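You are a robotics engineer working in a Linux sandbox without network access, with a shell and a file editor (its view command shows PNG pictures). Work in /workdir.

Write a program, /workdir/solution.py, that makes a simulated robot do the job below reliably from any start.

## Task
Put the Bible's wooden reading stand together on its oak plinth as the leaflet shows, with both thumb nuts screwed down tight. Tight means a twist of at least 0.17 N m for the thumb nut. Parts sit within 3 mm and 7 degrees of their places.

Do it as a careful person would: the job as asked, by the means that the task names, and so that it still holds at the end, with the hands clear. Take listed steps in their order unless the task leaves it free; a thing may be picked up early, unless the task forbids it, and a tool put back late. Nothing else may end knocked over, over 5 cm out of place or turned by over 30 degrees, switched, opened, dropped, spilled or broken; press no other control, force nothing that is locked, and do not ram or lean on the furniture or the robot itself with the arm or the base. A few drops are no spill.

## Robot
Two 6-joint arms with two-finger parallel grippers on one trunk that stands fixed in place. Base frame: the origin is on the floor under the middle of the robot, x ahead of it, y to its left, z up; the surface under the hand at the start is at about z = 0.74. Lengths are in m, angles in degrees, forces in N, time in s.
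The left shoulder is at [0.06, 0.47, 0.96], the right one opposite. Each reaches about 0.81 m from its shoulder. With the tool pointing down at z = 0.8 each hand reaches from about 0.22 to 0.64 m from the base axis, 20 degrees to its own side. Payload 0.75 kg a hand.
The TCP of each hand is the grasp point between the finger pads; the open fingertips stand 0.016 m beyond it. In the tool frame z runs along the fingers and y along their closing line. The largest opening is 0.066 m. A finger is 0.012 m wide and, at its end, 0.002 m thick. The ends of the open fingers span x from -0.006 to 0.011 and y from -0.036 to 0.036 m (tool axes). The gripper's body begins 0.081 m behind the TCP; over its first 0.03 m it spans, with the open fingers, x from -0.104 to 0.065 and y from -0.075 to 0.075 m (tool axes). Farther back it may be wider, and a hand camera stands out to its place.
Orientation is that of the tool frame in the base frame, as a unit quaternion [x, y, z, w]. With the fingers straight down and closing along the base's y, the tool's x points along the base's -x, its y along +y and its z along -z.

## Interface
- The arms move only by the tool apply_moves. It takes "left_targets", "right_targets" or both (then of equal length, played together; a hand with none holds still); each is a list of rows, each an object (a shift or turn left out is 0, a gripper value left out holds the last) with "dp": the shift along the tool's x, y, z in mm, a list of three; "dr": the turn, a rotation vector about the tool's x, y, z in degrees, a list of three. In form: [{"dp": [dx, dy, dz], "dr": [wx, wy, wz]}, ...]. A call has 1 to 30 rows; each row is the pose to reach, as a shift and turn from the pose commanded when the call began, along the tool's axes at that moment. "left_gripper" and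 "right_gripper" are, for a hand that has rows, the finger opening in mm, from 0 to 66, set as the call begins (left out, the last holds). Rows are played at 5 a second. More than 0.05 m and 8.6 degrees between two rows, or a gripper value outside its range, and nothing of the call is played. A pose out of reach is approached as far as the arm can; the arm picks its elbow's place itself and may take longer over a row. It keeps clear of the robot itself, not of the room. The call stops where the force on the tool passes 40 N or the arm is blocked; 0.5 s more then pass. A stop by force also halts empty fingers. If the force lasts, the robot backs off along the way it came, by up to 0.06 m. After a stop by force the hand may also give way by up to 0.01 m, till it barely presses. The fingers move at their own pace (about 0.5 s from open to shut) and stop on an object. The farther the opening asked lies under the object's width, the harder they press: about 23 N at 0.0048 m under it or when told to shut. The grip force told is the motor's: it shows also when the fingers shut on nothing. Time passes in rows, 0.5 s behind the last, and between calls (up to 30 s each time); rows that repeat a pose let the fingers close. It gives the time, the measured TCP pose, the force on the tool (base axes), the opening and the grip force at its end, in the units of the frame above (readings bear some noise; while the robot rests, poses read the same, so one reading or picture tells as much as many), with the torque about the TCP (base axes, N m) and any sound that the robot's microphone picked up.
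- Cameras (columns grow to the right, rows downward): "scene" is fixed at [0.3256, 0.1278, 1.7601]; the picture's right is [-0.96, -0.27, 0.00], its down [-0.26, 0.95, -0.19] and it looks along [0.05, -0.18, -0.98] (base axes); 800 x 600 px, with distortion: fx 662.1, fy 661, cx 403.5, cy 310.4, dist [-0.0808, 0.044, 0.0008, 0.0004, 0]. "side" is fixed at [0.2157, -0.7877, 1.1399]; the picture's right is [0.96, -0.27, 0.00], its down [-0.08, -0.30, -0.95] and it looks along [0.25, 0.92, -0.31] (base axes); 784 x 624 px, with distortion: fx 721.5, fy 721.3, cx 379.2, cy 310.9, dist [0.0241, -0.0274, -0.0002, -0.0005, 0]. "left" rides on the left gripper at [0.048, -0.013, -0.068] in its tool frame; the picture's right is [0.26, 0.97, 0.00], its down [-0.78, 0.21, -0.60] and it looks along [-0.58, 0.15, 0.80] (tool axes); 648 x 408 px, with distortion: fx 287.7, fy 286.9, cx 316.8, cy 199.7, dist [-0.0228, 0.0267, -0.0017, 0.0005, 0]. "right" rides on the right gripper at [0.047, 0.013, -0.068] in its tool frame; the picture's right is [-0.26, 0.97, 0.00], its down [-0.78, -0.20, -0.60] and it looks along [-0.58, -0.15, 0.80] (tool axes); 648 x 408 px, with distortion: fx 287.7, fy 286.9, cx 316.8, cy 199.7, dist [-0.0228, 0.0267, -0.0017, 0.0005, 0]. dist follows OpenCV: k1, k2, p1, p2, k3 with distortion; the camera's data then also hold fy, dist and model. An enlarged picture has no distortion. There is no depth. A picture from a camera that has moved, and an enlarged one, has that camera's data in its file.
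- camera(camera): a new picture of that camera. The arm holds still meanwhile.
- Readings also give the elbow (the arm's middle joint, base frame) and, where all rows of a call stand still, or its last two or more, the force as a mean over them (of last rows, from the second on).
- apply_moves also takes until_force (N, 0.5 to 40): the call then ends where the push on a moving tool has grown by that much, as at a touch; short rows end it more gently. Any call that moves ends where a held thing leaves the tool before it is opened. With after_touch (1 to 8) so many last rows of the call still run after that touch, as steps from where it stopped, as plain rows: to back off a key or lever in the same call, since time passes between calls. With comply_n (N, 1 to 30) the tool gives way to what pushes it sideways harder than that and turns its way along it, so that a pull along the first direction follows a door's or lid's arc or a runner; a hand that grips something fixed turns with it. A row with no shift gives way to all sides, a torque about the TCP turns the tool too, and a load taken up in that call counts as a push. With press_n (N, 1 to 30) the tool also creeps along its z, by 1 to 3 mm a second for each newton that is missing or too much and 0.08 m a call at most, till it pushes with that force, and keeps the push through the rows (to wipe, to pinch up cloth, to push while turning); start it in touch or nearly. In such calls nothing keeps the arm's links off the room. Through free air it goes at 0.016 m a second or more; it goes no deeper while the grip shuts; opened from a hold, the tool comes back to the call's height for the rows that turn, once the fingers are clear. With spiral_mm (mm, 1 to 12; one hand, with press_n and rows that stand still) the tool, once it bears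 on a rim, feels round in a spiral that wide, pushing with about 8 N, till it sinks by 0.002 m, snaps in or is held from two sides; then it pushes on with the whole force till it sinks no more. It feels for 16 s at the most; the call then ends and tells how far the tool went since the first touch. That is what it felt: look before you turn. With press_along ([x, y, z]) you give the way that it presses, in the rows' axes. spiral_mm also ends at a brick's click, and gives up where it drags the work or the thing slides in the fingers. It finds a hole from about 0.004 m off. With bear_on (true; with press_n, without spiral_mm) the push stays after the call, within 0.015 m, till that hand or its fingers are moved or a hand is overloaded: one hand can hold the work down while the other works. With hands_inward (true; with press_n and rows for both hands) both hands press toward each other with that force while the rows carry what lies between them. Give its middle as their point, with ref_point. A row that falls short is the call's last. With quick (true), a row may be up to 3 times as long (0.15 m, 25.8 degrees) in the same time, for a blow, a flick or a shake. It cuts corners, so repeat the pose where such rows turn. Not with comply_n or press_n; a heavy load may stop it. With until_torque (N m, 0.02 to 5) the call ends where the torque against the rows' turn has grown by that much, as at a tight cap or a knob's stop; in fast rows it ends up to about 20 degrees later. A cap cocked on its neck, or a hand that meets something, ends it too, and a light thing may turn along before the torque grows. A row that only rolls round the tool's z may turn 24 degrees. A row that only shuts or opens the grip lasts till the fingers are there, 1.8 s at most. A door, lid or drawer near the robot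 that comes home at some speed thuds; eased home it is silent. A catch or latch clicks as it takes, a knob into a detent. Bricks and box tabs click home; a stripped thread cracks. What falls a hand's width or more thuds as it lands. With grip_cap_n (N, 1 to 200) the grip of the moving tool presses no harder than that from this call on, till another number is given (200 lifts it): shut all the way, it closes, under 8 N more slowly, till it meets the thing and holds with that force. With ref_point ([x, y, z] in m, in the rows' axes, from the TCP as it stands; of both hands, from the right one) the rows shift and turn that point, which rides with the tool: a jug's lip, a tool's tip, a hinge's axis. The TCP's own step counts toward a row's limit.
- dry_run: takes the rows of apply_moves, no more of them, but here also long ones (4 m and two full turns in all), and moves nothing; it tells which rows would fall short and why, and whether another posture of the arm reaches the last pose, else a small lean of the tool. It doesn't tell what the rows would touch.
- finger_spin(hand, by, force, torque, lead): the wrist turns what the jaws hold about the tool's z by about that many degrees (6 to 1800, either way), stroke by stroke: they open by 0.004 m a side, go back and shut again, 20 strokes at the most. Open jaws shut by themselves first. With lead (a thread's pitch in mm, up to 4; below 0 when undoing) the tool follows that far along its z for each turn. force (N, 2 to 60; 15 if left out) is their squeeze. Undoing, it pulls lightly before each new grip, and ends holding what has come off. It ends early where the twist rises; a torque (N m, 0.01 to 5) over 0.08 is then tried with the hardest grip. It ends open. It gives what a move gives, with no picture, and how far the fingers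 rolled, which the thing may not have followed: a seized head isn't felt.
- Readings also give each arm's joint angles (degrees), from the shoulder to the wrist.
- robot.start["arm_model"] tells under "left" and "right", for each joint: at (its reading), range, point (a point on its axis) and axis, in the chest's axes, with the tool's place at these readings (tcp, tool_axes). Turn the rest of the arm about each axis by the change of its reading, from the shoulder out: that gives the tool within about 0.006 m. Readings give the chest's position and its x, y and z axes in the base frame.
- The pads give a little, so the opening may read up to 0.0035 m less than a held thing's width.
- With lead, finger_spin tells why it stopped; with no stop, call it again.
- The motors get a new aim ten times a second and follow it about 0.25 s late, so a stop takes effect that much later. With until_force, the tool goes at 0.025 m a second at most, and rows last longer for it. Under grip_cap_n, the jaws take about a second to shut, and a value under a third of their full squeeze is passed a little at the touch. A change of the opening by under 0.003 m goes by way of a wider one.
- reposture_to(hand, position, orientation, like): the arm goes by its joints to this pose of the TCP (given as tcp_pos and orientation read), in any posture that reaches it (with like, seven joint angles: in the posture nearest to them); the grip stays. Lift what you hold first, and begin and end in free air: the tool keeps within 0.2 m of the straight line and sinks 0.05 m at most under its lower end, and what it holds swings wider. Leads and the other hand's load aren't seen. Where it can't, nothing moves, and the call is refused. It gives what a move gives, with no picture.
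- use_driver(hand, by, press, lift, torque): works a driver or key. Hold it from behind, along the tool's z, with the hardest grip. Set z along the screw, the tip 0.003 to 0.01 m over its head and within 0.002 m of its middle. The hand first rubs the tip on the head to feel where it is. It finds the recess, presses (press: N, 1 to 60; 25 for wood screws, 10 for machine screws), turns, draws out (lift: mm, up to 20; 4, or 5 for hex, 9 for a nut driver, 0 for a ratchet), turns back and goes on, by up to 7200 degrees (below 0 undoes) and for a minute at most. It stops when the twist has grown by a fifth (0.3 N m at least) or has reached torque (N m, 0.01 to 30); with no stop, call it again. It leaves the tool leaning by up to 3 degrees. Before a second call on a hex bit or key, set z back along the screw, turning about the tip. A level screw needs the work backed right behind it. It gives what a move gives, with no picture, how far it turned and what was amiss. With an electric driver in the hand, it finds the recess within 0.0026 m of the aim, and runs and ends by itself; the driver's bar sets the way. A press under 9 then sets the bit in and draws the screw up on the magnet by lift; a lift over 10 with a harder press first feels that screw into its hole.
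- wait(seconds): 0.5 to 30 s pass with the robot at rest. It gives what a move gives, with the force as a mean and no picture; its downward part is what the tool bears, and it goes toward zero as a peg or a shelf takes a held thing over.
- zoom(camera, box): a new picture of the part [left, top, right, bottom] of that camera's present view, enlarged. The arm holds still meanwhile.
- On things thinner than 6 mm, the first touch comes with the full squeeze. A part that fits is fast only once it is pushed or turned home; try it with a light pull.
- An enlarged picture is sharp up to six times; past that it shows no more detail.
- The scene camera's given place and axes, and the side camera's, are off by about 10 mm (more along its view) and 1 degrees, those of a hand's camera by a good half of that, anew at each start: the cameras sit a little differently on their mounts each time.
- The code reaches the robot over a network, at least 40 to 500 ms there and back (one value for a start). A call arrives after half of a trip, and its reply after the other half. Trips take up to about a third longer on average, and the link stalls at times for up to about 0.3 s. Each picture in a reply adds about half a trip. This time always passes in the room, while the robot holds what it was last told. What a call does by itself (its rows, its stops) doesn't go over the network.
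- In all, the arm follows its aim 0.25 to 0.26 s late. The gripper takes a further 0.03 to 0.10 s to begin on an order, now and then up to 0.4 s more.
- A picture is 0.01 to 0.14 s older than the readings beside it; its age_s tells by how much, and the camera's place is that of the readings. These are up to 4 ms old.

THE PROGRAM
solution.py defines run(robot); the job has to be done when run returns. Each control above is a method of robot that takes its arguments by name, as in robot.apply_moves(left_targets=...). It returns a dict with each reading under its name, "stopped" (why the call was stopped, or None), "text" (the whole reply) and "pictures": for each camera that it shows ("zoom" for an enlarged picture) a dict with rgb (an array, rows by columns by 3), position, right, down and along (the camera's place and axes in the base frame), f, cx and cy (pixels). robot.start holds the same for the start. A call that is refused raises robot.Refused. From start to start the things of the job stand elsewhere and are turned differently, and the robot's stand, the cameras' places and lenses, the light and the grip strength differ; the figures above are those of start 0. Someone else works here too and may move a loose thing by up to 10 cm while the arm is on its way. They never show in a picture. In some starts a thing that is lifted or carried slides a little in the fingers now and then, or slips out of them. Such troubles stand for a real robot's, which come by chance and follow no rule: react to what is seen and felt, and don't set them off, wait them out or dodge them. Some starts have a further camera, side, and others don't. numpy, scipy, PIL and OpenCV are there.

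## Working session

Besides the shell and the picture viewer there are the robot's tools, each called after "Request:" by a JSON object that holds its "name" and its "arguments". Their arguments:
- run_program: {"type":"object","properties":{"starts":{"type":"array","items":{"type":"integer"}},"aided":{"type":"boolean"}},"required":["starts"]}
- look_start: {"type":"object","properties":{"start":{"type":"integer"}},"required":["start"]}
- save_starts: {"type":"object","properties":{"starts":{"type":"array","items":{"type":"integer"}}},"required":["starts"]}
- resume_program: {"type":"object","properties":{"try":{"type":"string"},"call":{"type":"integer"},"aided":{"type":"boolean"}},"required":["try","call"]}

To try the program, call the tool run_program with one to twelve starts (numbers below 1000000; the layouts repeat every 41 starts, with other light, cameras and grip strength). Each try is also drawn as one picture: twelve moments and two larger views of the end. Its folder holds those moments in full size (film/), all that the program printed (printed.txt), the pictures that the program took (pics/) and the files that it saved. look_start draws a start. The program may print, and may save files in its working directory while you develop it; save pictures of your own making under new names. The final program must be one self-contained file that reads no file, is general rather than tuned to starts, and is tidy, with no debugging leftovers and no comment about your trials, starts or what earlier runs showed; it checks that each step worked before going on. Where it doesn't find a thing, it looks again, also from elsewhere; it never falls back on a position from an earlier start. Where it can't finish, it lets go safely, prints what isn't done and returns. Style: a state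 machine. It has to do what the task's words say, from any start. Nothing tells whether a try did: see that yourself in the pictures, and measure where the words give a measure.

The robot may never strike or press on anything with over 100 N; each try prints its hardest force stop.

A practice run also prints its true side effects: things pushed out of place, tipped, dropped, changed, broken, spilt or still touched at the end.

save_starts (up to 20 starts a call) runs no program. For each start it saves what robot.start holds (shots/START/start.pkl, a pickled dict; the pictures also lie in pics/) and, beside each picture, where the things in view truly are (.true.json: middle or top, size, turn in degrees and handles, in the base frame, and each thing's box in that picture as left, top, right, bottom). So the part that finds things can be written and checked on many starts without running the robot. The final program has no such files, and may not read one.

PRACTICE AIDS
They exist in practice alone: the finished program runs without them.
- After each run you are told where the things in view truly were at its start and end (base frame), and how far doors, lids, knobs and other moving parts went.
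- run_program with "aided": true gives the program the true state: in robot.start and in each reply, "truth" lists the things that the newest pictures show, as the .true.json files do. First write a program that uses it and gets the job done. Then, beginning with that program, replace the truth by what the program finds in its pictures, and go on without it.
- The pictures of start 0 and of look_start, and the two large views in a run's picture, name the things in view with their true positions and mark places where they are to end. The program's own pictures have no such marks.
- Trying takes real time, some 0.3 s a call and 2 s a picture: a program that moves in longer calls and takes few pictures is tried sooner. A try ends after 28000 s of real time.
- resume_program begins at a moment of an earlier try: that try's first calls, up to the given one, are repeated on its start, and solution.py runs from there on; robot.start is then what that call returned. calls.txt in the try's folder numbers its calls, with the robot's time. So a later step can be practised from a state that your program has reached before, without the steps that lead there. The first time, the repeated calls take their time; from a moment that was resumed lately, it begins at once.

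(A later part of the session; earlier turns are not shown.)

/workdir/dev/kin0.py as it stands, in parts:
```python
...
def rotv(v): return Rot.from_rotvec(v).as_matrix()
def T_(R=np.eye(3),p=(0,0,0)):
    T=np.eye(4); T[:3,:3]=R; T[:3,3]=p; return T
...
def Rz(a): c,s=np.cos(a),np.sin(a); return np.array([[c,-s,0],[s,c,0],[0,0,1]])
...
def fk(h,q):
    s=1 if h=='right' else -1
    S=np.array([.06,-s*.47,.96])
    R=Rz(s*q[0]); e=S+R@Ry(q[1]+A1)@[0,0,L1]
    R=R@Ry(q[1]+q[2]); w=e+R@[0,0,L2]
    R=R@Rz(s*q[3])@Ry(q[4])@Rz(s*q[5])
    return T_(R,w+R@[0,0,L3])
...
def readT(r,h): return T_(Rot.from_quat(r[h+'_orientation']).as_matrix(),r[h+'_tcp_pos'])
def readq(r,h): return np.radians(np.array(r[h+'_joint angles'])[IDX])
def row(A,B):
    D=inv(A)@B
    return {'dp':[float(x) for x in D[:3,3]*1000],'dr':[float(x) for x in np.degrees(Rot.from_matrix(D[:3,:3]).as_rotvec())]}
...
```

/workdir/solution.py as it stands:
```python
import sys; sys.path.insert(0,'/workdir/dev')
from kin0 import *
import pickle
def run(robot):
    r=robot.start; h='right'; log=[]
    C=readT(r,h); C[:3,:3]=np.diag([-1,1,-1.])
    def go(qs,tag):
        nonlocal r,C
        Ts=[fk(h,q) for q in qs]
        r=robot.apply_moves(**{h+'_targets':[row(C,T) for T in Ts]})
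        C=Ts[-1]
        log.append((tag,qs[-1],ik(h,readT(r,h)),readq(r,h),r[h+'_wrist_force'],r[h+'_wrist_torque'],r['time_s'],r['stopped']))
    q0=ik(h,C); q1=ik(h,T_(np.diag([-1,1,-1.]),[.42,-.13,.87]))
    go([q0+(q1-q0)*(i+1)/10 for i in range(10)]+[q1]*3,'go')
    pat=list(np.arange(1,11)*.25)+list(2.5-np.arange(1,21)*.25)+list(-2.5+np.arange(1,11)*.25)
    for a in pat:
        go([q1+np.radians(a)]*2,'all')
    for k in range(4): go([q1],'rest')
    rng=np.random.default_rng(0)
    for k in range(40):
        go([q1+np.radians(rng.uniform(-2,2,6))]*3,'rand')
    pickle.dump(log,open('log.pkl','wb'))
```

Request:
{"name": "run_program", "arguments": {"starts": [7,9]}}

```text
start 7: the program ran to its end; ended at 96 s after 85 calls; force stops 0; side effects: none; picture: runs/005_start7/film.png
truly, at the start (base frame, m): oak plinth middle [0.582, -0.135, 0.762], turned -103.0 degrees; notched side middle [0.568, 0.113, 0.816], turned -91.0 degrees; page peg middle [0.539, 0.178, 0.775], turned -91.0 degrees; notched side middle [0.567, 0.053, 0.816], turned -91.0 degrees; page peg middle [0.595, 0.177, 0.775], turned -91.0 degrees; round rail middle [0.372, 0.145, 0.76], turned -90.0 degrees; round rail middle [0.334, -0.001, 0.748], turned 89.0 degrees; round rail middle [0.468, 0.145, 0.76], turned -90.0 degrees; ledge bar middle [0.438, -0.21, 0.747], turned -88.0 degrees; thumb nut middle [0.34, -0.221, 0.747], turned 157.0 degrees; thumb nut middle [0.359, -0.146, 0.747], turned -155.0 degrees; bread table middle [0.39, 0.56, 0.758], turned -94.0 degrees; tin lid middle [0.615, -0.39, 0.749], turned 90.0 degrees; lampstand middle [0.39, 0.49, 0.767], turned -84.0 degrees; flask cap middle [0.615, -0.465, 0.748], turned 90.0 degrees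; tabernacle base middle [0.545, 0.587, 0.749], turned -90.0 degrees
truly, at the end (base frame, m): oak plinth middle [0.582, -0.135, 0.762], turned -103.0 degrees; notched side middle [0.568, 0.113, 0.816], turned -91.0 degrees; page peg middle [0.539, 0.178, 0.775], turned -91.0 degrees; notched side middle [0.567, 0.053, 0.816], turned -91.0 degrees; page peg middle [0.595, 0.177, 0.775], turned -91.0 degrees; round rail middle [0.372, 0.145, 0.76], turned -90.0 degrees; round rail middle [0.334, -0.001, 0.748], turned 89.0 degrees; round rail middle [0.468, 0.145, 0.76], turned -90.0 degrees; ledge bar middle [0.438, -0.21, 0.747], turned -88.0 degrees; thumb nut middle [0.34, -0.221, 0.747], turned 157.0 degrees; thumb nut middle [0.359, -0.146, 0.747], turned -155.0 degrees; bread table middle [0.39, 0.56, 0.758], turned -94.0 degrees; rail cradle middle [0.42, 0.145, 0.75], turned -90.0 degrees; parts block middle [0.567, 0.118, 0.749], turned -91.0 degrees; tin lid middle [0.615, -0.39, 0.749], turned 90.0 degrees; lampstand middle [0.39, 0.49, 0.767], turned -84.0 degrees

start 9: the program ran to its end; ended at 109 s after 85 calls; force stops 0; side effects: none; picture: runs/005_start9/film.png
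truly, at the start (base frame, m): oak plinth middle [0.552, -0.084, 0.762], turned -86.0 degrees; notched side middle [0.591, 0.23, 0.816], turned -97.0 degrees; page peg middle [0.57, 0.298, 0.775], turned -97.0 degrees; notched side middle [0.584, 0.17, 0.816], turned -97.0 degrees; page peg middle [0.626, 0.291, 0.775], turned -97.0 degrees; round rail middle [0.296, 0.184, 0.748], turned -91.0 degrees; round rail middle [0.338, -0.051, 0.748], turned 65.0 degrees; round rail middle [0.456, 0.226, 0.76], turned -65.0 degrees; ledge bar middle [0.423, -0.073, 0.747], turned -91.0 degrees; thumb nut middle [0.322, -0.03, 0.747], turned 123.0 degrees; thumb nut middle [0.324, -0.191, 0.747], turned 147.0 degrees; bread table middle [0.39, 0.61, 0.758], turned -94.0 degrees; lampstand middle [0.39, 0.54, 0.767], turned -84.0 degrees; tabernacle base middle [0.545, 0.637, 0.749], turned -90.0 degrees; basin foot middle [0.39, 0.475, 0.754], turned -90.0 degrees; bronze altar middle [0.353, 0.409, 0.758], turned -97.0 degrees
truly, at the end (base frame, m): oak plinth middle [0.552, -0.084, 0.762], turned -86.0 degrees; notched side middle [0.591, 0.23, 0.816], turned -97.0 degrees; page peg middle [0.57, 0.298, 0.775], turned -97.0 degrees; notched side middle [0.584, 0.17, 0.816], turned -97.0 degrees; page peg middle [0.626, 0.291, 0.775], turned -97.0 degrees; round rail middle [0.296, 0.184, 0.748], turned -91.0 degrees; round rail middle [0.338, -0.051, 0.748], turned 65.0 degrees; round rail middle [0.456, 0.226, 0.76], turned -65.0 degrees; ledge bar middle [0.423, -0.073, 0.747], turned -91.0 degrees; thumb nut middle [0.322, -0.03, 0.747], turned 123.0 degrees; thumb nut middle [0.324, -0.191, 0.747], turned 147.0 degrees; bread table middle [0.39, 0.61, 0.758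], turned -94.0 degrees; lampstand middle [0.39, 0.54, 0.767], turned -84.0 degrees; tin lid middle [0.615, -0.34, 0.749], turned 90.0 degrees; tabernacle base middle [0.545, 0.637, 0.749], turned -90.0 degrees; basin foot middle [0.39, 0.475, 0.754], turned -90.0 degrees
```

```bash
cd /workdir; python3 -c "import matplotlib; print(matplotlib.__version__)"; cat > dev/plot.py <<'E'
import numpy as np, cv2
def panel(series,w=420,h=300,title=''):
    im=np.full((h,w,3),255,np.uint8)
    X=np.concatenate([s[0] for s in series]); Y=np.concatenate([s[1] for s in series])
    x0,x1,y0,y1=X.min(),X.max()+1e-9,Y.min(),Y.max()+1e-9
    f=lambda x,y:(int(45+(x-x0)/(x1-x0)*(w-55)),int(h-22-(y-y0)/(y1-y0)*(h-42)))
    for t in np.linspace(0,1,5):
        x=x0+t*(x1-x0); y=y0+t*(y1-y0)
        cv2.line(im,f(x,y0),f(x,y1),(225,225,225)); cv2.line(im,f(x0,y),f(x1,y),(225,225,225))
        cv2.putText(im,'%.3g'%x,(f(x,y0)[0]-15,h-6),0,.35,(0,0,0)); cv2.putText(im,'%.3g'%y,(2,f(x0,y)[1]+4),0,.35,(0,0,0))
    cols=[(200,0,0),(0,0,220),(0,150,0),(0,140,200),(150,0,150),(80,80,80)]
    for k,s in enumerate(series):
        P=[f(a,b) for a,b in zip(s[0],s[1])]
        for p in P: cv2.circle(im,p,2,cols[k%6],-1)
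        if len(s)<3: cv2.polylines(im,[np.array(P)],False,cols[k%6],1,cv2.LINE_AA)
    cv2.putText(im,title,(50,13),0,.45,(0,0,0)); return im
def grid(ps,n):
    H=max(p.shape[0] for p in ps); W=max(p.shape[1] for p in ps)
    o=np.zeros((H*((len(ps)+n-1)//n),W*n,3),np.uint8)
    for i,p in enumerate(ps): o[i//n*H:i//n*H+p.shape[0],i%n*W:i%n*W+p.shape[1]]=p
    return o
E
python3 -c "
import sys; sys.path.insert(0,'dev')
from plot import *
import pickle
ps=[];ps2=[]
for j in range(6):
  S=[];S2=[]
  for d in ['runs/005_start7','runs/005_start9']:
    L=pickle.load(open(d+'/log.pkl','rb'))
    c=np.degrees([l[1][j] for l in L]); q=np.degrees([l[2][j] for l in L]); c0=c[0]
    S.append((c[:45]-c0,q[:45]-c0))
    S2.append((q[45:]-q[44:-1],q[45:]-c[45:],0))
  ps.append(panel(S,title='joint %d cmd vs read'%j)); ps2.append(panel(S2,title='joint %d moved vs err'%j))
cv2.imwrite('/tmp/m.png',grid(ps+ps2,3))
"
```

```text
Traceback (most recent call last):
  File "<string>", line 1, in <module>
    import matplotlib; print(matplotlib.__version__)
    ^^^^^^^^^^^^^^^^^
ModuleNotFoundError: No module named 'matplotlib'
```

View /tmp/m.png

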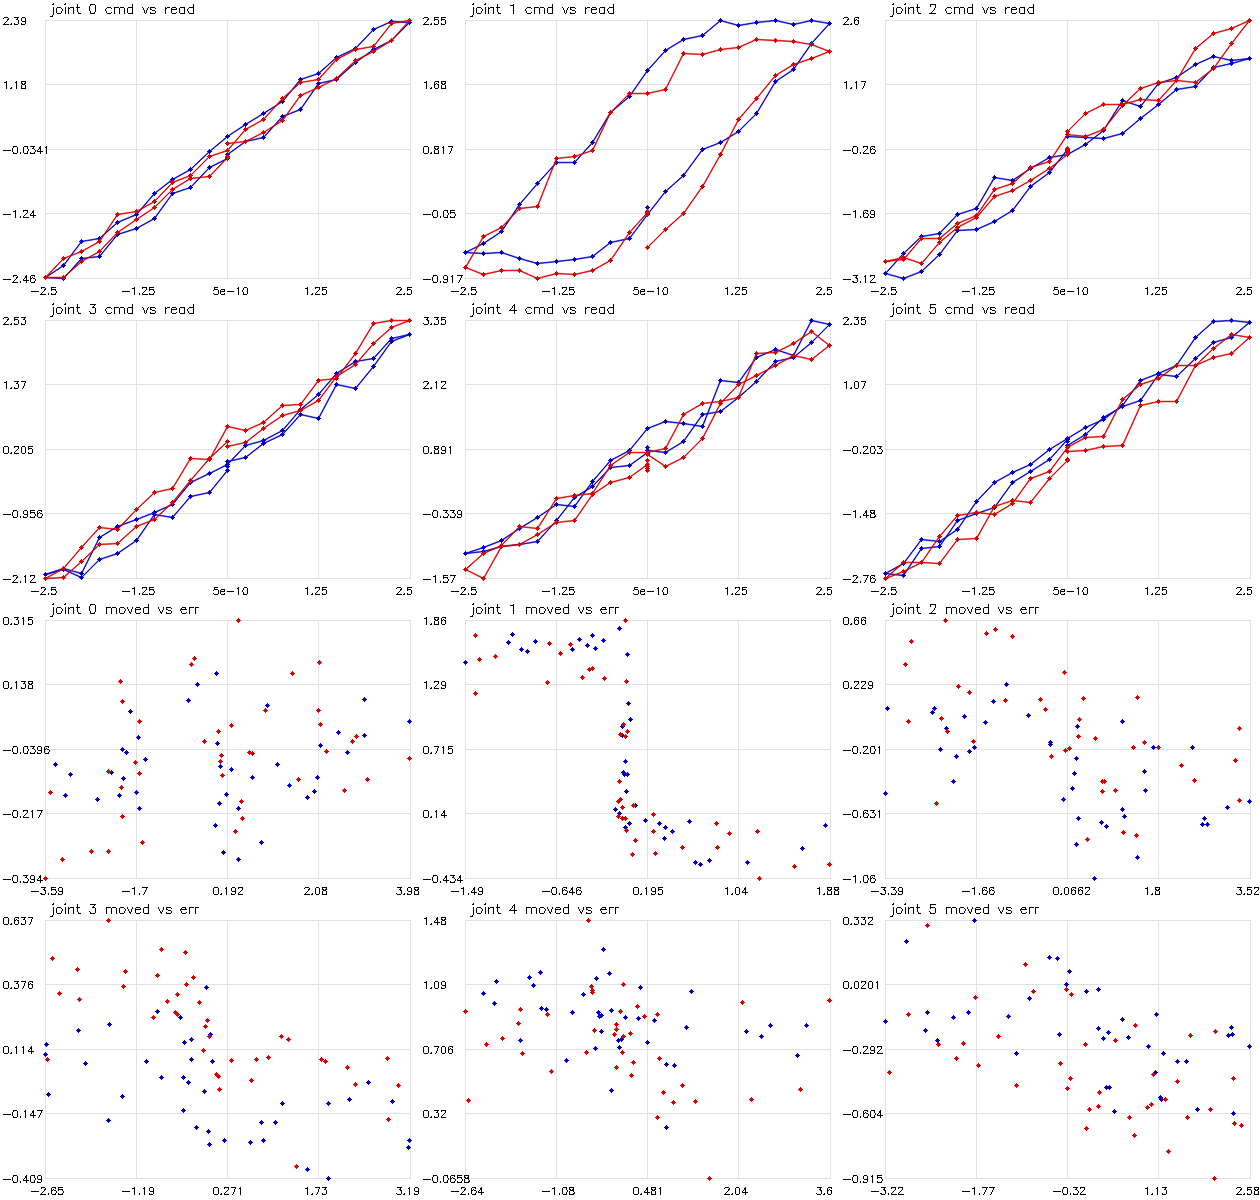

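```bash
cd /workdir; python3 -c "
import sys; sys.path.insert(0,'dev')
from plot import *
import pickle
ps=[]
for d in ['runs/005_start7','runs/005_start9']:
  L=pickle.load(open(d+'/log.pkl','rb'))
  for j in [0,2,3,4]:
    c=np.degrees([l[1][j] for l in L]); q=np.degrees([l[2][j] for l in L]); c0=c[0]
    mv=np.r_[0,np.diff(c)]; k=np.arange(len(c))
    S=[(q[m]-c0,(q-c)[m],0) for m in [(mv>0)&(k<41),(mv<0)&(k<41),(mv>0.3)&(k>44),(mv<-0.3)&(k>44)]]
    ps.append(panel(S,title='joint %d read vs err'%j))
  for l in L[40:45]: print(np.degrees(l[2]-l[1]).round(2), np.degrees(l[3]-l[1]).round(2),l[4])
cv2.imwrite('/tmp/m.png',grid(ps,4))
"
```

```text
[-0.2  -0.06 -0.28 -0.19  0.82 -0.02] [-0.26  0.03 -0.44 -0.1   0.81 -0.16] [-6.8, -7.5, 0.9]
[-0.19 -0.04 -0.3  -0.19  0.82 -0.01] [-0.26  0.13 -0.44 -0.2   0.81 -0.16] [-6.5, -7.2, 1.5]
[-0.19 -0.04 -0.3  -0.19  0.82 -0.01] [-0.26  0.13 -0.44 -0.2   0.81 -0.16] [-6.1, -5.1, 0.2]
[-0.19 -0.03 -0.29 -0.19  0.8  -0.01] [-0.26  0.13 -0.44 -0.2   0.81 -0.16] [-6.0, -5.8, 1.0]
[-0.21  0.03 -0.38 -0.11  0.91 -0.06] [-0.26  0.13 -0.44 -0.2   0.91 -0.16] [-6.0, -5.9, 0.8]
[-0.19 -0.04 -0.38  0.34  0.59 -0.43] [-0.16  0.03 -0.34  0.3   0.51 -0.46] [-2.8, -2.6, 2.2]
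[-0.19 -0.05 -0.34  0.34  0.56 -0.42] [-0.16  0.03 -0.34  0.3   0.51 -0.46] [-3.6, -2.9, 1.8]
[-0.19 -0.06 -0.28  0.34  0.51 -0.42] [-0.16  0.03 -0.34  0.3   0.51 -0.46] [-3.2, -3.0, 2.1]
[-0.18 -0.06 -0.24  0.34  0.47 -0.41] [-0.16  0.03 -0.34  0.3   0.51 -0.46] [-2.8, -2.8, 1.5]
[-0.19 -0.02 -0.31  0.33  0.67 -0.42] [-0.16  0.03 -0.34  0.3   0.51 -0.46] [-3.4, -2.7, 1.9]
```

View /tmp/m.png

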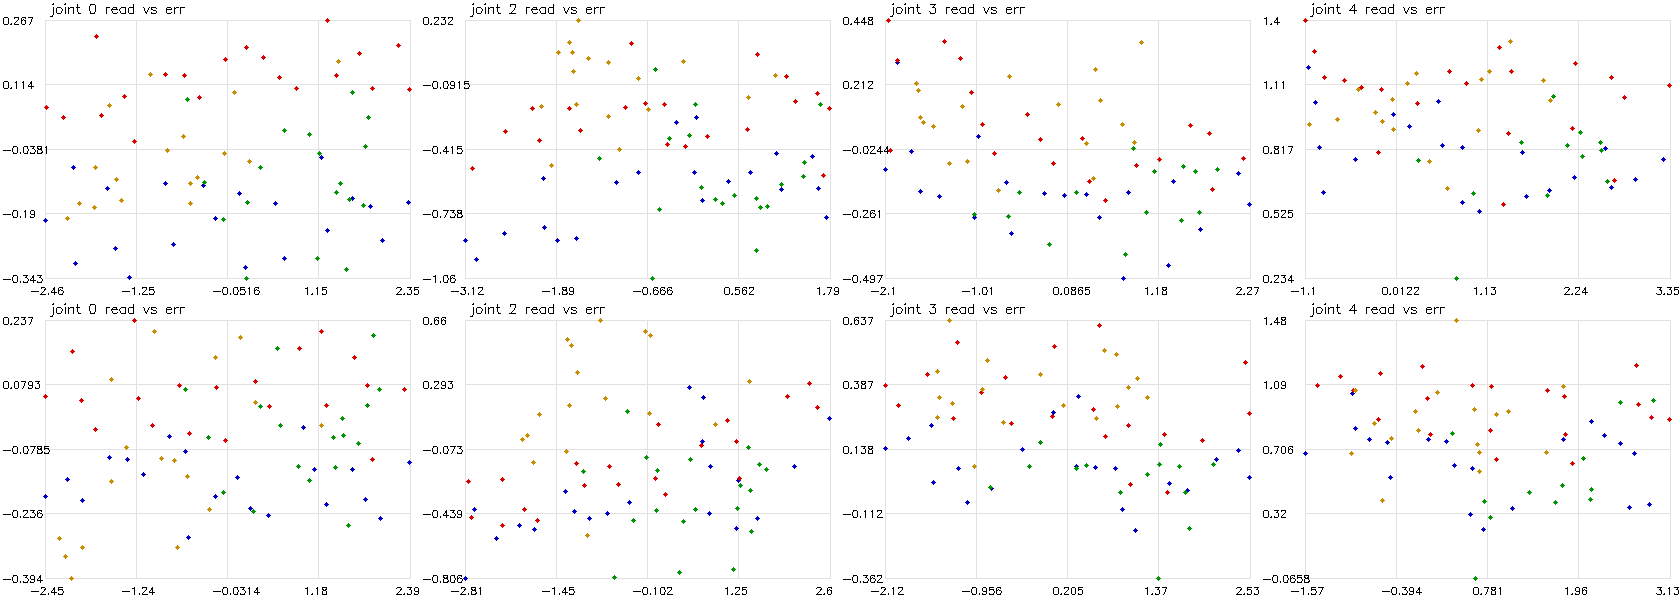

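```bash
cd /workdir; cat > dev/mot0.py <<'E'
import sys; sys.path.insert(0,'/workdir/dev')
from kin0 import *
import cv2, pickle
np.set_printoptions(precision=4,suppress=True,linewidth=200)
DOWN=np.diag([-1,1,-1.])
PLAY=np.radians([.1,.85,.2,.12,.15,.15]); SAG=np.radians([0,.7,-.3,0,.8,0])
def logR(R): return Rot.from_matrix(R).as_rotvec()
def between(A,B,t): return T_(A[:3,:3]@rotv(t*logR(A[:3,:3].T@B[:3,:3])),A[:3,3]+t*(B[:3,3]-A[:3,3]))
def gap(A,B): return np.linalg.norm(A[:3,3]-B[:3,3]),np.degrees(np.linalg.norm(logR(A[:3,:3].T@B[:3,:3])))
def toolR(yaw=0,tilt=0,az=0):
    a=np.radians(az)
    return rotv(np.radians(tilt)*np.array([np.sin(a),-np.cos(a),0]))@Rz(np.radians(yaw))@DOWN
class Arm:
    def __init__(s,robot,h):
        s.robot,s.h=robot,h; s.take(robot.start); s.sag=SAG.copy(); s.c=s.q-s.sag
    def take(s,r):
        s.r=r; s.T=readT(r,s.h); s.qr=readq(r,s.h); s.q=s.ik(s.T,s.qr)
    def ik(s,T,near):
        q=ik(s.h,T)
        alt=q.copy(); alt[3]+=np.pi; alt[4]*=-1; alt[5]+=np.pi
        out=[near+(x-near+np.pi)%(2*np.pi)-np.pi for x in (q,alt)]
        return min(out,key=lambda x:np.abs(x-near).sum())
    def play(s,poses,**k):
        q=s.q; c=s.c; C=fk(s.h,c); rows=[]; anchor=q.copy(); d=np.clip((c+s.sag-q)/PLAY,-1,1)
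        for T in poses:
            q=s.ik(T,q); step=q-anchor; m=np.abs(step)>np.radians(.03)
            d=np.where(m,np.sign(step),d); anchor=np.where(m,q,anchor)
            c=q-s.sag+d*PLAY; rows.append(row(C,fk(s.h,c)))
        q0=s.q
        r=s.robot.apply_moves(**{s.h+'_targets':rows},**k); s.take(r)
        if r['stopped'] or 'press_n' in k or 'comply_n' in k: s.c=s.q-s.sag
        else:
            s.c=c; moved=s.q-q0
            lo=s.q-c-PLAY; hi=s.q-c+PLAY
            new=np.clip(s.sag,lo,hi)
            new=np.where((moved*d>np.radians(.15)),s.q-c+d*PLAY,new)
            # joints that should have moved and did not
            short=(q-s.q)*d>np.radians(.03)
            new=np.where(short,s.q-c+d*PLAY,new)
            s.sag+=.8*(new-s.sag)
        return r
    def line(s,T,mm=25,deg=6,**k):
        while True:
            d,a=gap(s.T,T); n=int(max(1,np.ceil(d*1000/mm),np.ceil(a/deg)))
            ps=[between(s.T,T,(i+1)/n) for i in range(n)]
            if n<=28: return s.play(ps+[T],**k)
            r=s.play(ps[:28],**k)
            if r['stopped']: return r
    def goto(s,T,tol=.7,n=6,verbose=False,**k):
        r=s.line(T,**k); errs=[round(gap(s.T,T)[0]*1000,1)]
        for i in range(n):
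            if errs[-1]<tol or r['stopped']: break
            r=s.play([T,T]); errs.append(round(gap(s.T,T)[0]*1000,1))
        if verbose: print(s.h,'goto',T[:3,3],[float(e) for e in errs],round(gap(s.T,T)[1],2),r['stopped'])
        return r
    def grip(s,mm,n=3,**k):
        r=s.robot.apply_moves(**{s.h+'_targets':[{}]*n,s.h+'_gripper':mm},**k); s.take(r); return r
def snap(robot,cam,name,box=None):
    r=robot.camera(camera=cam) if box is None else robot.zoom(camera=cam,box=box)
    p=r['pictures'][cam if box is None else 'zoom']
    pickle.dump((p,r.get('truth')),open(name+'.pkl','wb')); cv2.imwrite(name+'.png',p['rgb'][:,:,::-1]); return p
def thing(r,name): return [t for t in r['truth'] if t['name']==name]
E
cat > dev/exp3.py <<'E'
import sys; sys.path.insert(0,'/workdir/dev')
from mot0 import *
def run(robot):
    R=Arm(robot,'right'); L=Arm(robot,'left')
    pl=thing(robot.start,'oak plinth')[0]; P=T_(Rz(np.radians(pl['yaw'])),pl['centre'][:2]+[.74])
    k=0
    for p,yaw,tilt in [([.42,-.11,.92],0,0),([.42,-.11,.84],0,0),([.40,-.2,.84],30,0),([.38,-.03,.84],-20,0),([.46,-.21,.82],90,0),([.33,-.15,.84],0,0),([.30,-.1,.80],0,0),([.42,-.11,.84],0,0)]:
        R.goto(T_(toolR(yaw,tilt),p),verbose=True); snap(robot,'right','r%d'%k); k+=1
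    k=0
    for p,yaw,tilt in [([.45,.2,.96],0,0),([.46,.26,.9],-45,0),([.46,.30,.88],-90,0),([.33,.18,.85],0,0),([.35,.22,.85],-80,0),([.3,.45,1.0],0,0)]:
        L.goto(T_(toolR(yaw,tilt),p),verbose=True); snap(robot,'left','l%d'%k); k+=1
    # pinch between the near slot and the plinth's end
    g=(P@[.104,.018,.03,1])[:3]; Rg=toolR(pl['yaw']+90)
    R.goto(T_(Rg,g+[0,0,.05]),verbose=True,right_gripper=36)
    R.goto(T_(Rg,g+[0,0,.01]),verbose=True); snap(robot,'right','g0')
    r=R.line(T_(Rg,g+[0,0,-.006]),mm=3,until_force=8); print(r['text']); snap(robot,'right','g1')
    r=R.grip(0); print(r['right_opening'],r['right_grip_force']); snap(robot,'right','g2')
    T=R.T.copy()
    r=R.line(T_(T[:3,:3],T[:3,3]+[.02,-.07,0]),mm=5); print(r['text']); snap(robot,'right','g3')
    T=R.T.copy()
    r=R.line(T_(Rz(np.radians(-35))@T[:3,:3],T[:3,3]),deg=2); print(r['text']); snap(robot,'right','g4')
    R.grip(36); T=R.T.copy(); R.line(T_(T[:3,:3],T[:3,3]+[0,0,.1]))
E
cp dev/exp3.py solution.py
```

```text
(no output)
```

Request:
{"name": "run_program", "arguments": {"starts": [0], "aided": true}}

```text
start 0: the program ran to its end; ended at 147 s after 124 calls; force stops 0; side effects: none; picture: runs/006_start0/film.png
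truly, at the start (base frame, m): oak plinth middle [0.511, -0.111, 0.762], turned -85.0 degrees; notched side middle [0.531, 0.181, 0.816], turned -82.0 degrees; page peg middle [0.493, 0.241, 0.775], turned -82.0 degrees; notched side middle [0.539, 0.121, 0.816], turned -82.0 degrees; page peg middle [0.549, 0.249, 0.775], turned -82.0 degrees; round rail middle [0.294, 0.161, 0.76], turned -101.0 degrees; round rail middle [0.341, 0.152, 0.76], turned -101.0 degrees; round rail middle [0.388, 0.143, 0.76], turned -101.0 degrees; ledge bar middle [0.362, -0.109, 0.747], turned -92.0 degrees; thumb nut middle [0.283, -0.003, 0.747], turned 46.0 degrees; thumb nut middle [0.276, -0.184, 0.747], turned 6.0 degrees; rail cradle middle [0.341, 0.152, 0.75], turned -101.0 degrees; parts block middle [0.529, 0.185, 0.749], turned -82.0 degrees; pillar middle [0.454, 0.359, 0.786], turned -90.0 degrees; wash basin middle [0.377, 0.359, 0.757], turned -90.0 degrees; pillar middle [0.498, 0.359, 0.786], turned -90.0 degrees
truly, at the end (base frame, m): oak plinth middle [0.526, -0.159, 0.762], turned -87.0 degrees; notched side middle [0.531, 0.181, 0.816], turned -82.0 degrees; page peg middle [0.493, 0.241, 0.775], turned -82.0 degrees; notched side middle [0.539, 0.121, 0.816], turned -82.0 degrees; page peg middle [0.549, 0.249, 0.775], turned -82.0 degrees; round rail middle [0.294, 0.161, 0.76], turned -101.0 degrees; round rail middle [0.341, 0.152, 0.76], turned -101.0 degrees; round rail middle [0.388, 0.143, 0.76], turned -101.0 degrees; ledge bar middle [0.362, -0.109, 0.747], turned -92.0 degrees; thumb nut middle [0.283, -0.003, 0.747], turned 46.0 degrees; thumb nut middle [0.276, -0.184, 0.747], turned 6.0 degrees; tin lid middle [0.565, -0.39, 0.749], turned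 90.0 degrees; bread tin middle [0.655, -0.39, 0.755], turned -90.0 degrees; flask cap middle [0.565, -0.465, 0.748], turned 90.0 degrees; footed plate middle [0.732, -0.353, 0.756], turned -90.0 degrees; juice flask middle [0.655, -0.465, 0.779], turned -90.0 degrees
rist_torque: [-0.15, -0.21, -0.01]
left_opening: 0.066
left_grip_force: 0.1
left_joint angles: [4.6, -21.6, 0.0, 122.8, 0.2, 78.6, 4.8]
left_elbow: [0.0049, 0.474, 1.261]
right_tcp_pos: [0.5374, -0.2132, 0.7679]
right_orientation: [-0.045, 0.999, 0.001, -0.001]
right_wrist_force: [7.1, 4.7, -2.7]
right_wrist_torque: [-0.04, -0.09, 0.0]
right_opening: 0.036
right_grip_force: 0.1
right_joint angles: [28.2, 51.8, 0.0, 64.1, 0.2, 64.2, 22.9]
right_elbow: [0.3001, -0.341, 1.0989]
right joints allow a turn about the tool's z of: [150.0, -190.0]
chest position: [0.0001, -0.0, 0.9598]
chest axes: [[1.0, 0.0, 0.0], [0.0, 1.0, 0.0], [0.0, 0.0, 1.0]]
stopped in row 5 (right hand): the force on the tool changed by as much as was asked; the commanded pose now lies on the row's line, as far along as the tool got
0.029 22.8
time_s: 142.1
left_tcp_pos: [0.2992, 0.4502, 1.003]
left_orientation: [-0.003, 1.0, -0.001, 0.001]
left_wrist_force: [-2.4, 1.3, -0.9]
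left_wrist_torque: [-0.11, -0.09, 0.0]
left_opening: 0.066
left_grip_force: 0.1
left_joint angles: [4.6, -21.5, 0.0, 122.7, 0.1, 78.7, 4.9]
left_elbow: [0.0049, 0.474, 1.261]
right_tcp_pos: [0.5557, -0.2817, 0.7734]
right_orientation: [-0.054, 0.998, -0.005, -0.007]
right_wrist_force: [12.4, 5.1, -3.3]
right_wrist_torque: [0.01, 0.3, -0.02]
right_opening: 0.0
right_grip_force: 18.2
right_joint angles: [21.0, 49.4, 0.0, 67.7, -0.4, 63.8, 14.9]
right_elbow: [0.3093, -0.375, 1.1101]
right joints allow a turn about the tool's z of: [160.0, -190.0]
chest position: [0.0001, -0.0, 0.9598]
chest axes: [[1.0, 0.0, 0.0], [0.0, 1.0, 0.0], [0.0, 0.0, 1.0]]
time_s: 143.2
left_tcp_pos: [0.2992, 0.4502, 1.003]
left_orientation: [-0.003, 1.0, -0.001, 0.001]
left_wrist_force: [-3.2, 1.2, 0.0]
left_wrist_torque: [-0.12, -0.13, -0.01]
left_opening: 0.066
left_grip_force: 0.0
left_joint angles: [4.6, -21.5, 0.0, 122.7, 0.1, 78.7, 4.9]
left_elbow: [0.0059, 0.4741, 1.2612]
right_tcp_pos: [0.5582, -0.2889, 0.7731]
right_orientation: [-0.045, 0.999, -0.007, -0.006]
right_wrist_force: [-0.3, 0.0, 0.5]
right_wrist_torque: [0.09, 0.0, -0.04]
right_opening: 0.0
right_grip_force: 17.7
right_joint angles: [20.2, 49.4, 0.0, 67.8, -0.7, 63.7, 15.3]
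right_elbow: [0.31, -0.3781, 1.11]
right joints allow a turn about the tool's z of: [160.0, -190.0]
chest position: [0.0001, -0.0, 0.9598]
chest axes: [[1.0, 0.0, 0.0], [0.0, 1.0, 0.0], [0.0, 0.0, 1.0]]
stopped in row 1 (right hand): the held thing left the tool; the commanded pose is now the measured one
```

```bash
cd /workdir; d=$(ls -d runs/* | tail -1); grep -v "^left_\|^chest\|elbow\|joints allow" $d/printed.txt | cut -c1-200; python3 -c "
import sys; sys.path.insert(0,'dev')
from plot import *
cv2.imwrite('/tmp/m.png',grid([cv2.imread('$d/'+n+'.png') for n in 'r0 r1 r4 r6 l1 l2 l4 g0 g1 g2 g3 g4'.split()],3))"
```

```text
right goto [ 0.42 -0.11  0.92] [8.2, 1.4, 3.4, 1.4, 0.8, 2.5, 1.5] 0.32 None
right goto [ 0.42 -0.11  0.84] [2.7, 0.9, 4.0, 0.6] 0.16 None
right goto [ 0.4  -0.2   0.84] [7.4, 1.6, 1.4, 3.6, 2.1, 1.0, 1.2] 0.36 None
right goto [ 0.38 -0.03  0.84] [2.6, 1.3, 1.0, 2.7, 2.1, 0.7, 1.7] 0.3 None
right goto [ 0.46 -0.21  0.82] [4.7, 1.4, 3.0, 2.4, 2.1, 2.9, 1.5] 0.24 None
right goto [ 0.33 -0.15  0.84] [6.2, 2.6, 2.5, 1.7, 2.5, 2.6, 1.9] 0.34 None
right goto [ 0.3 -0.1  0.8] [3.3, 2.4, 1.1, 0.8, 2.7, 4.1, 1.9] 0.34 None
right goto [ 0.42 -0.11  0.84] [3.9, 1.5, 5.0, 2.0, 2.1, 1.1, 3.5] 0.93 None
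left goto [0.45 0.2  0.96] [5.4, 1.6, 4.2, 1.4, 3.2, 1.1, 3.8] 0.5 None
left goto [0.46 0.26 0.9 ] [1.0, 0.4] 0.33 None
left goto [0.46 0.3  0.88] [1.9, 1.8, 3.7, 1.1, 1.2, 4.1, 1.4] 0.58 None
left goto [0.33 0.18 0.85] [2.6, 1.6, 2.3, 2.4, 1.8, 2.7, 1.6] 0.26 None
left goto [0.35 0.22 0.85] [4.0, 2.2, 1.2, 1.6, 0.8, 1.9, 2.2] 0.26 None
left goto [0.3  0.45 1.  ] [2.6, 3.2, 3.5, 2.2, 2.6, 2.7, 1.9] 0.28 None
right goto [ 0.538 -0.213  0.82 ] [4.6, 3.2, 2.7, 0.9, 1.3, 1.2, 1.8] 0.37 None
right goto [ 0.538 -0.213  0.78 ] [3.2, 0.2] 0.42 None
time_s: 136.2
right_tcp_pos: [0.5374, -0.2132, 0.7679]
right_orientation: [-0.045, 0.999, 0.001, -0.001]
right_wrist_force: [7.1, 4.7, -2.7]
right_wrist_torque: [-0.04, -0.09, 0.0]
right_opening: 0.036
right_grip_force: 0.1
right_joint angles: [28.2, 51.8, 0.0, 64.1, 0.2, 64.2, 22.9]
stopped in row 5 (right hand): the force on the tool changed by as much as was asked; the commanded pose now lies on the row's line, as far along as the tool got
0.029 22.8
time_s: 142.1
right_tcp_pos: [0.5557, -0.2817, 0.7734]
right_orientation: [-0.054, 0.998, -0.005, -0.007]
right_wrist_force: [12.4, 5.1, -3.3]
right_wrist_torque: [0.01, 0.3, -0.02]
right_opening: 0.0
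right_grip_force: 18.2
right_joint angles: [21.0, 49.4, 0.0, 67.7, -0.4, 63.8, 14.9]
time_s: 143.2
right_tcp_pos: [0.5582, -0.2889, 0.7731]
right_orientation: [-0.045, 0.999, -0.007, -0.006]
right_wrist_force: [-0.3, 0.0, 0.5]
right_wrist_torque: [0.09, 0.0, -0.04]
right_opening: 0.0
right_grip_force: 17.7
right_joint angles: [20.2, 49.4, 0.0, 67.8, -0.7, 63.7, 15.3]
stopped in row 1 (right hand): the held thing left the tool; the commanded pose is now the measured one
```

View /tmp/m.png

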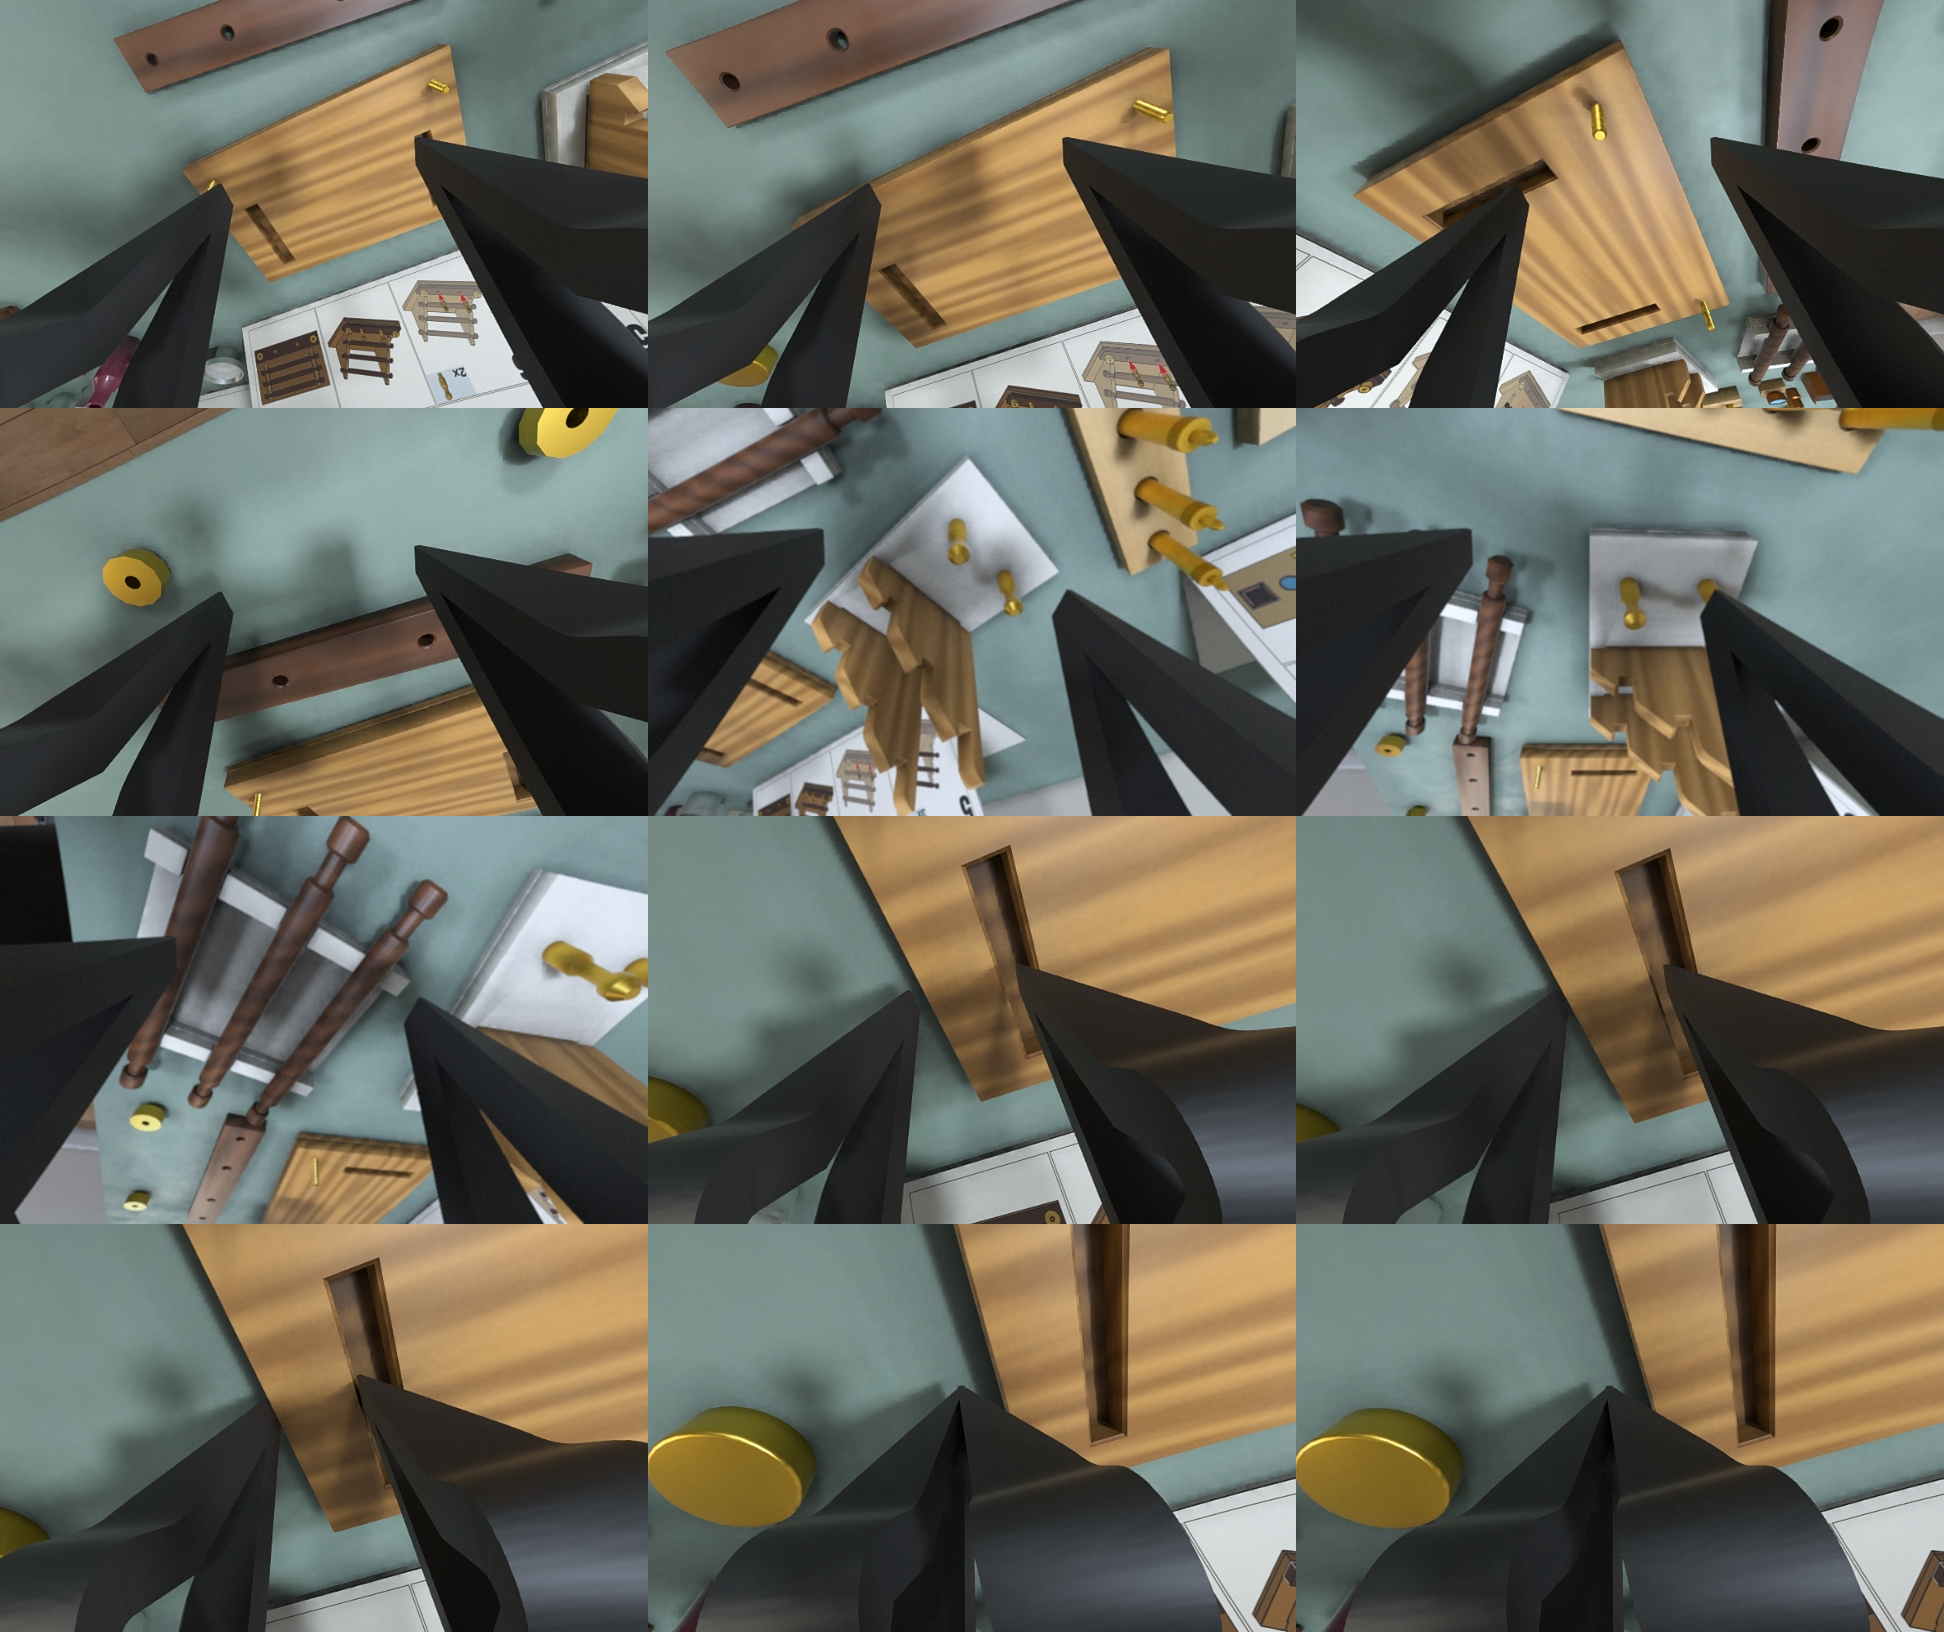

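```bash
cd /workdir; cat > dev/exp4.py <<'E'
import sys; sys.path.insert(0,'/workdir/dev')
from kin0 import *
import pickle
def run(robot):
    r=robot.start; h='right'; log=[]
    C=readT(r,h); C[:3,:3]=np.diag([-1,1,-1.])
    def go(qs,tag):
        nonlocal r,C
        Ts=[fk(h,q) for q in qs]
        r=robot.apply_moves(**{h+'_targets':[row(C,T) for T in Ts]})
        C=Ts[-1]
        log.append((tag,qs[-1],ik(h,readT(r,h)),readq(r,h),r[h+'_wrist_force'],r[h+'_wrist_torque'],r['time_s'],r['stopped']))
    q0=ik(h,C); q1=ik(h,T_(np.diag([-1,1,-1.]),[.40,-.16,.93]))
    go([q0+(q1-q0)*(i+1)/10 for i in range(10)]+[q1]*3,'go')
    q=q1.copy()
    for step,n,rows in [(.5,4,1),(0,20,1),(.02,30,1),(.1,30,1),(-.5,6,1),(0,10,10),(-.1,30,6),(.3,20,1)]:
        for k in range(n):
            q=q+np.radians(step); go([q]*rows,str(step))
    pickle.dump(log,open('log.pkl','wb'))
E
cp dev/exp4.py solution.py
```

```text
(no output)
```

Request:
{"name": "run_program", "arguments": {"starts": [14], "aided": true}}

```text
start 14: the program ran to its end; ended at 202 s after 151 calls; force stops 0; side effects: none; picture: runs/007_start14/film.png
truly, at the start (base frame, m): oak plinth middle [0.535, -0.274, 0.762], turned 90.0 degrees; notched side middle [0.536, 0.056, 0.816], turned -80.0 degrees; page peg middle [0.496, 0.115, 0.775], turned -80.0 degrees; notched side middle [0.546, -0.003, 0.816], turned -80.0 degrees; page peg middle [0.551, 0.125, 0.775], turned -80.0 degrees; round rail middle [0.274, 0.024, 0.748], turned 90.0 degrees; round rail middle [0.306, -0.347, 0.748], turned 113.0 degrees; round rail middle [0.421, 0.023, 0.76], turned -90.0 degrees; ledge bar middle [0.383, -0.295, 0.747], turned -100.0 degrees; thumb nut middle [0.364,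 -0.119, 0.747], turned -10.0 degrees; thumb nut middle [0.252, 0.0, 0.747], turned 143.0 degrees; bread table middle [0.34, 0.46, 0.758], turned -94.0 degrees; tabernacle base middle [0.495, 0.487, 0.749], turned -90.0 degrees; lampstand middle [0.34, 0.39, 0.767], turned -84.0 degrees; basin foot middle [0.34, 0.325, 0.754], turned -90.0 degrees; tin lid middle [0.565, -0.49, 0.749], turned 90.0 degrees
truly, at the end (base frame, m): oak plinth middle [0.535, -0.274, 0.762], turned 90.0 degrees; notched side middle [0.536, 0.056, 0.816], turned -80.0 degrees; page peg middle [0.496, 0.115, 0.775], turned -80.0 degrees; notched side middle [0.546, -0.003, 0.816], turned -80.0 degrees; page peg middle [0.551, 0.125, 0.775], turned -80.0 degrees; round rail middle [0.274, 0.024, 0.748], turned 90.0 degrees; round rail middle [0.306, -0.347, 0.748], turned 113.0 degrees; round rail middle [0.421, 0.023, 0.76], turned -90.0 degrees; ledge bar middle [0.383, -0.295, 0.747], turned -100.0 degrees; thumb nut middle [0.364, -0.119, 0.747], turned -10.0 degrees; thumb nut middle [0.252, 0.0, 0.747], turned 143.0 degrees; rail cradle middle [0.373, 0.023, 0.75], turned -90.0 degrees; bread table middle [0.34, 0.46, 0.758], turned -94.0 degrees; tabernacle base middle [0.495, 0.487, 0.749], turned -90.0 degrees; lampstand middle [0.34, 0.39, 0.767], turned -84.0 degrees; parts block middle [0.534, 0.061, 0.749], turned -80.0 degrees
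```

```bash
cd /workdir; d=$(ls -d runs/* | tail -1); python3 -c "
import sys; sys.path.insert(0,'dev')
from plot import *
import pickle
ps=[]
L=pickle.load(open('$d/log.pkl','rb'))
for j in range(6):
    c=np.degrees([l[1][j] for l in L]); q=np.degrees([l[2][j] for l in L]); k=np.arange(len(c))
    ps.append(panel([(k,q-c)],w=700,h=230,title='joint %d err'%j))
cv2.imwrite('/tmp/m.png',grid(ps,2))
"
```

```text
(no output)
```

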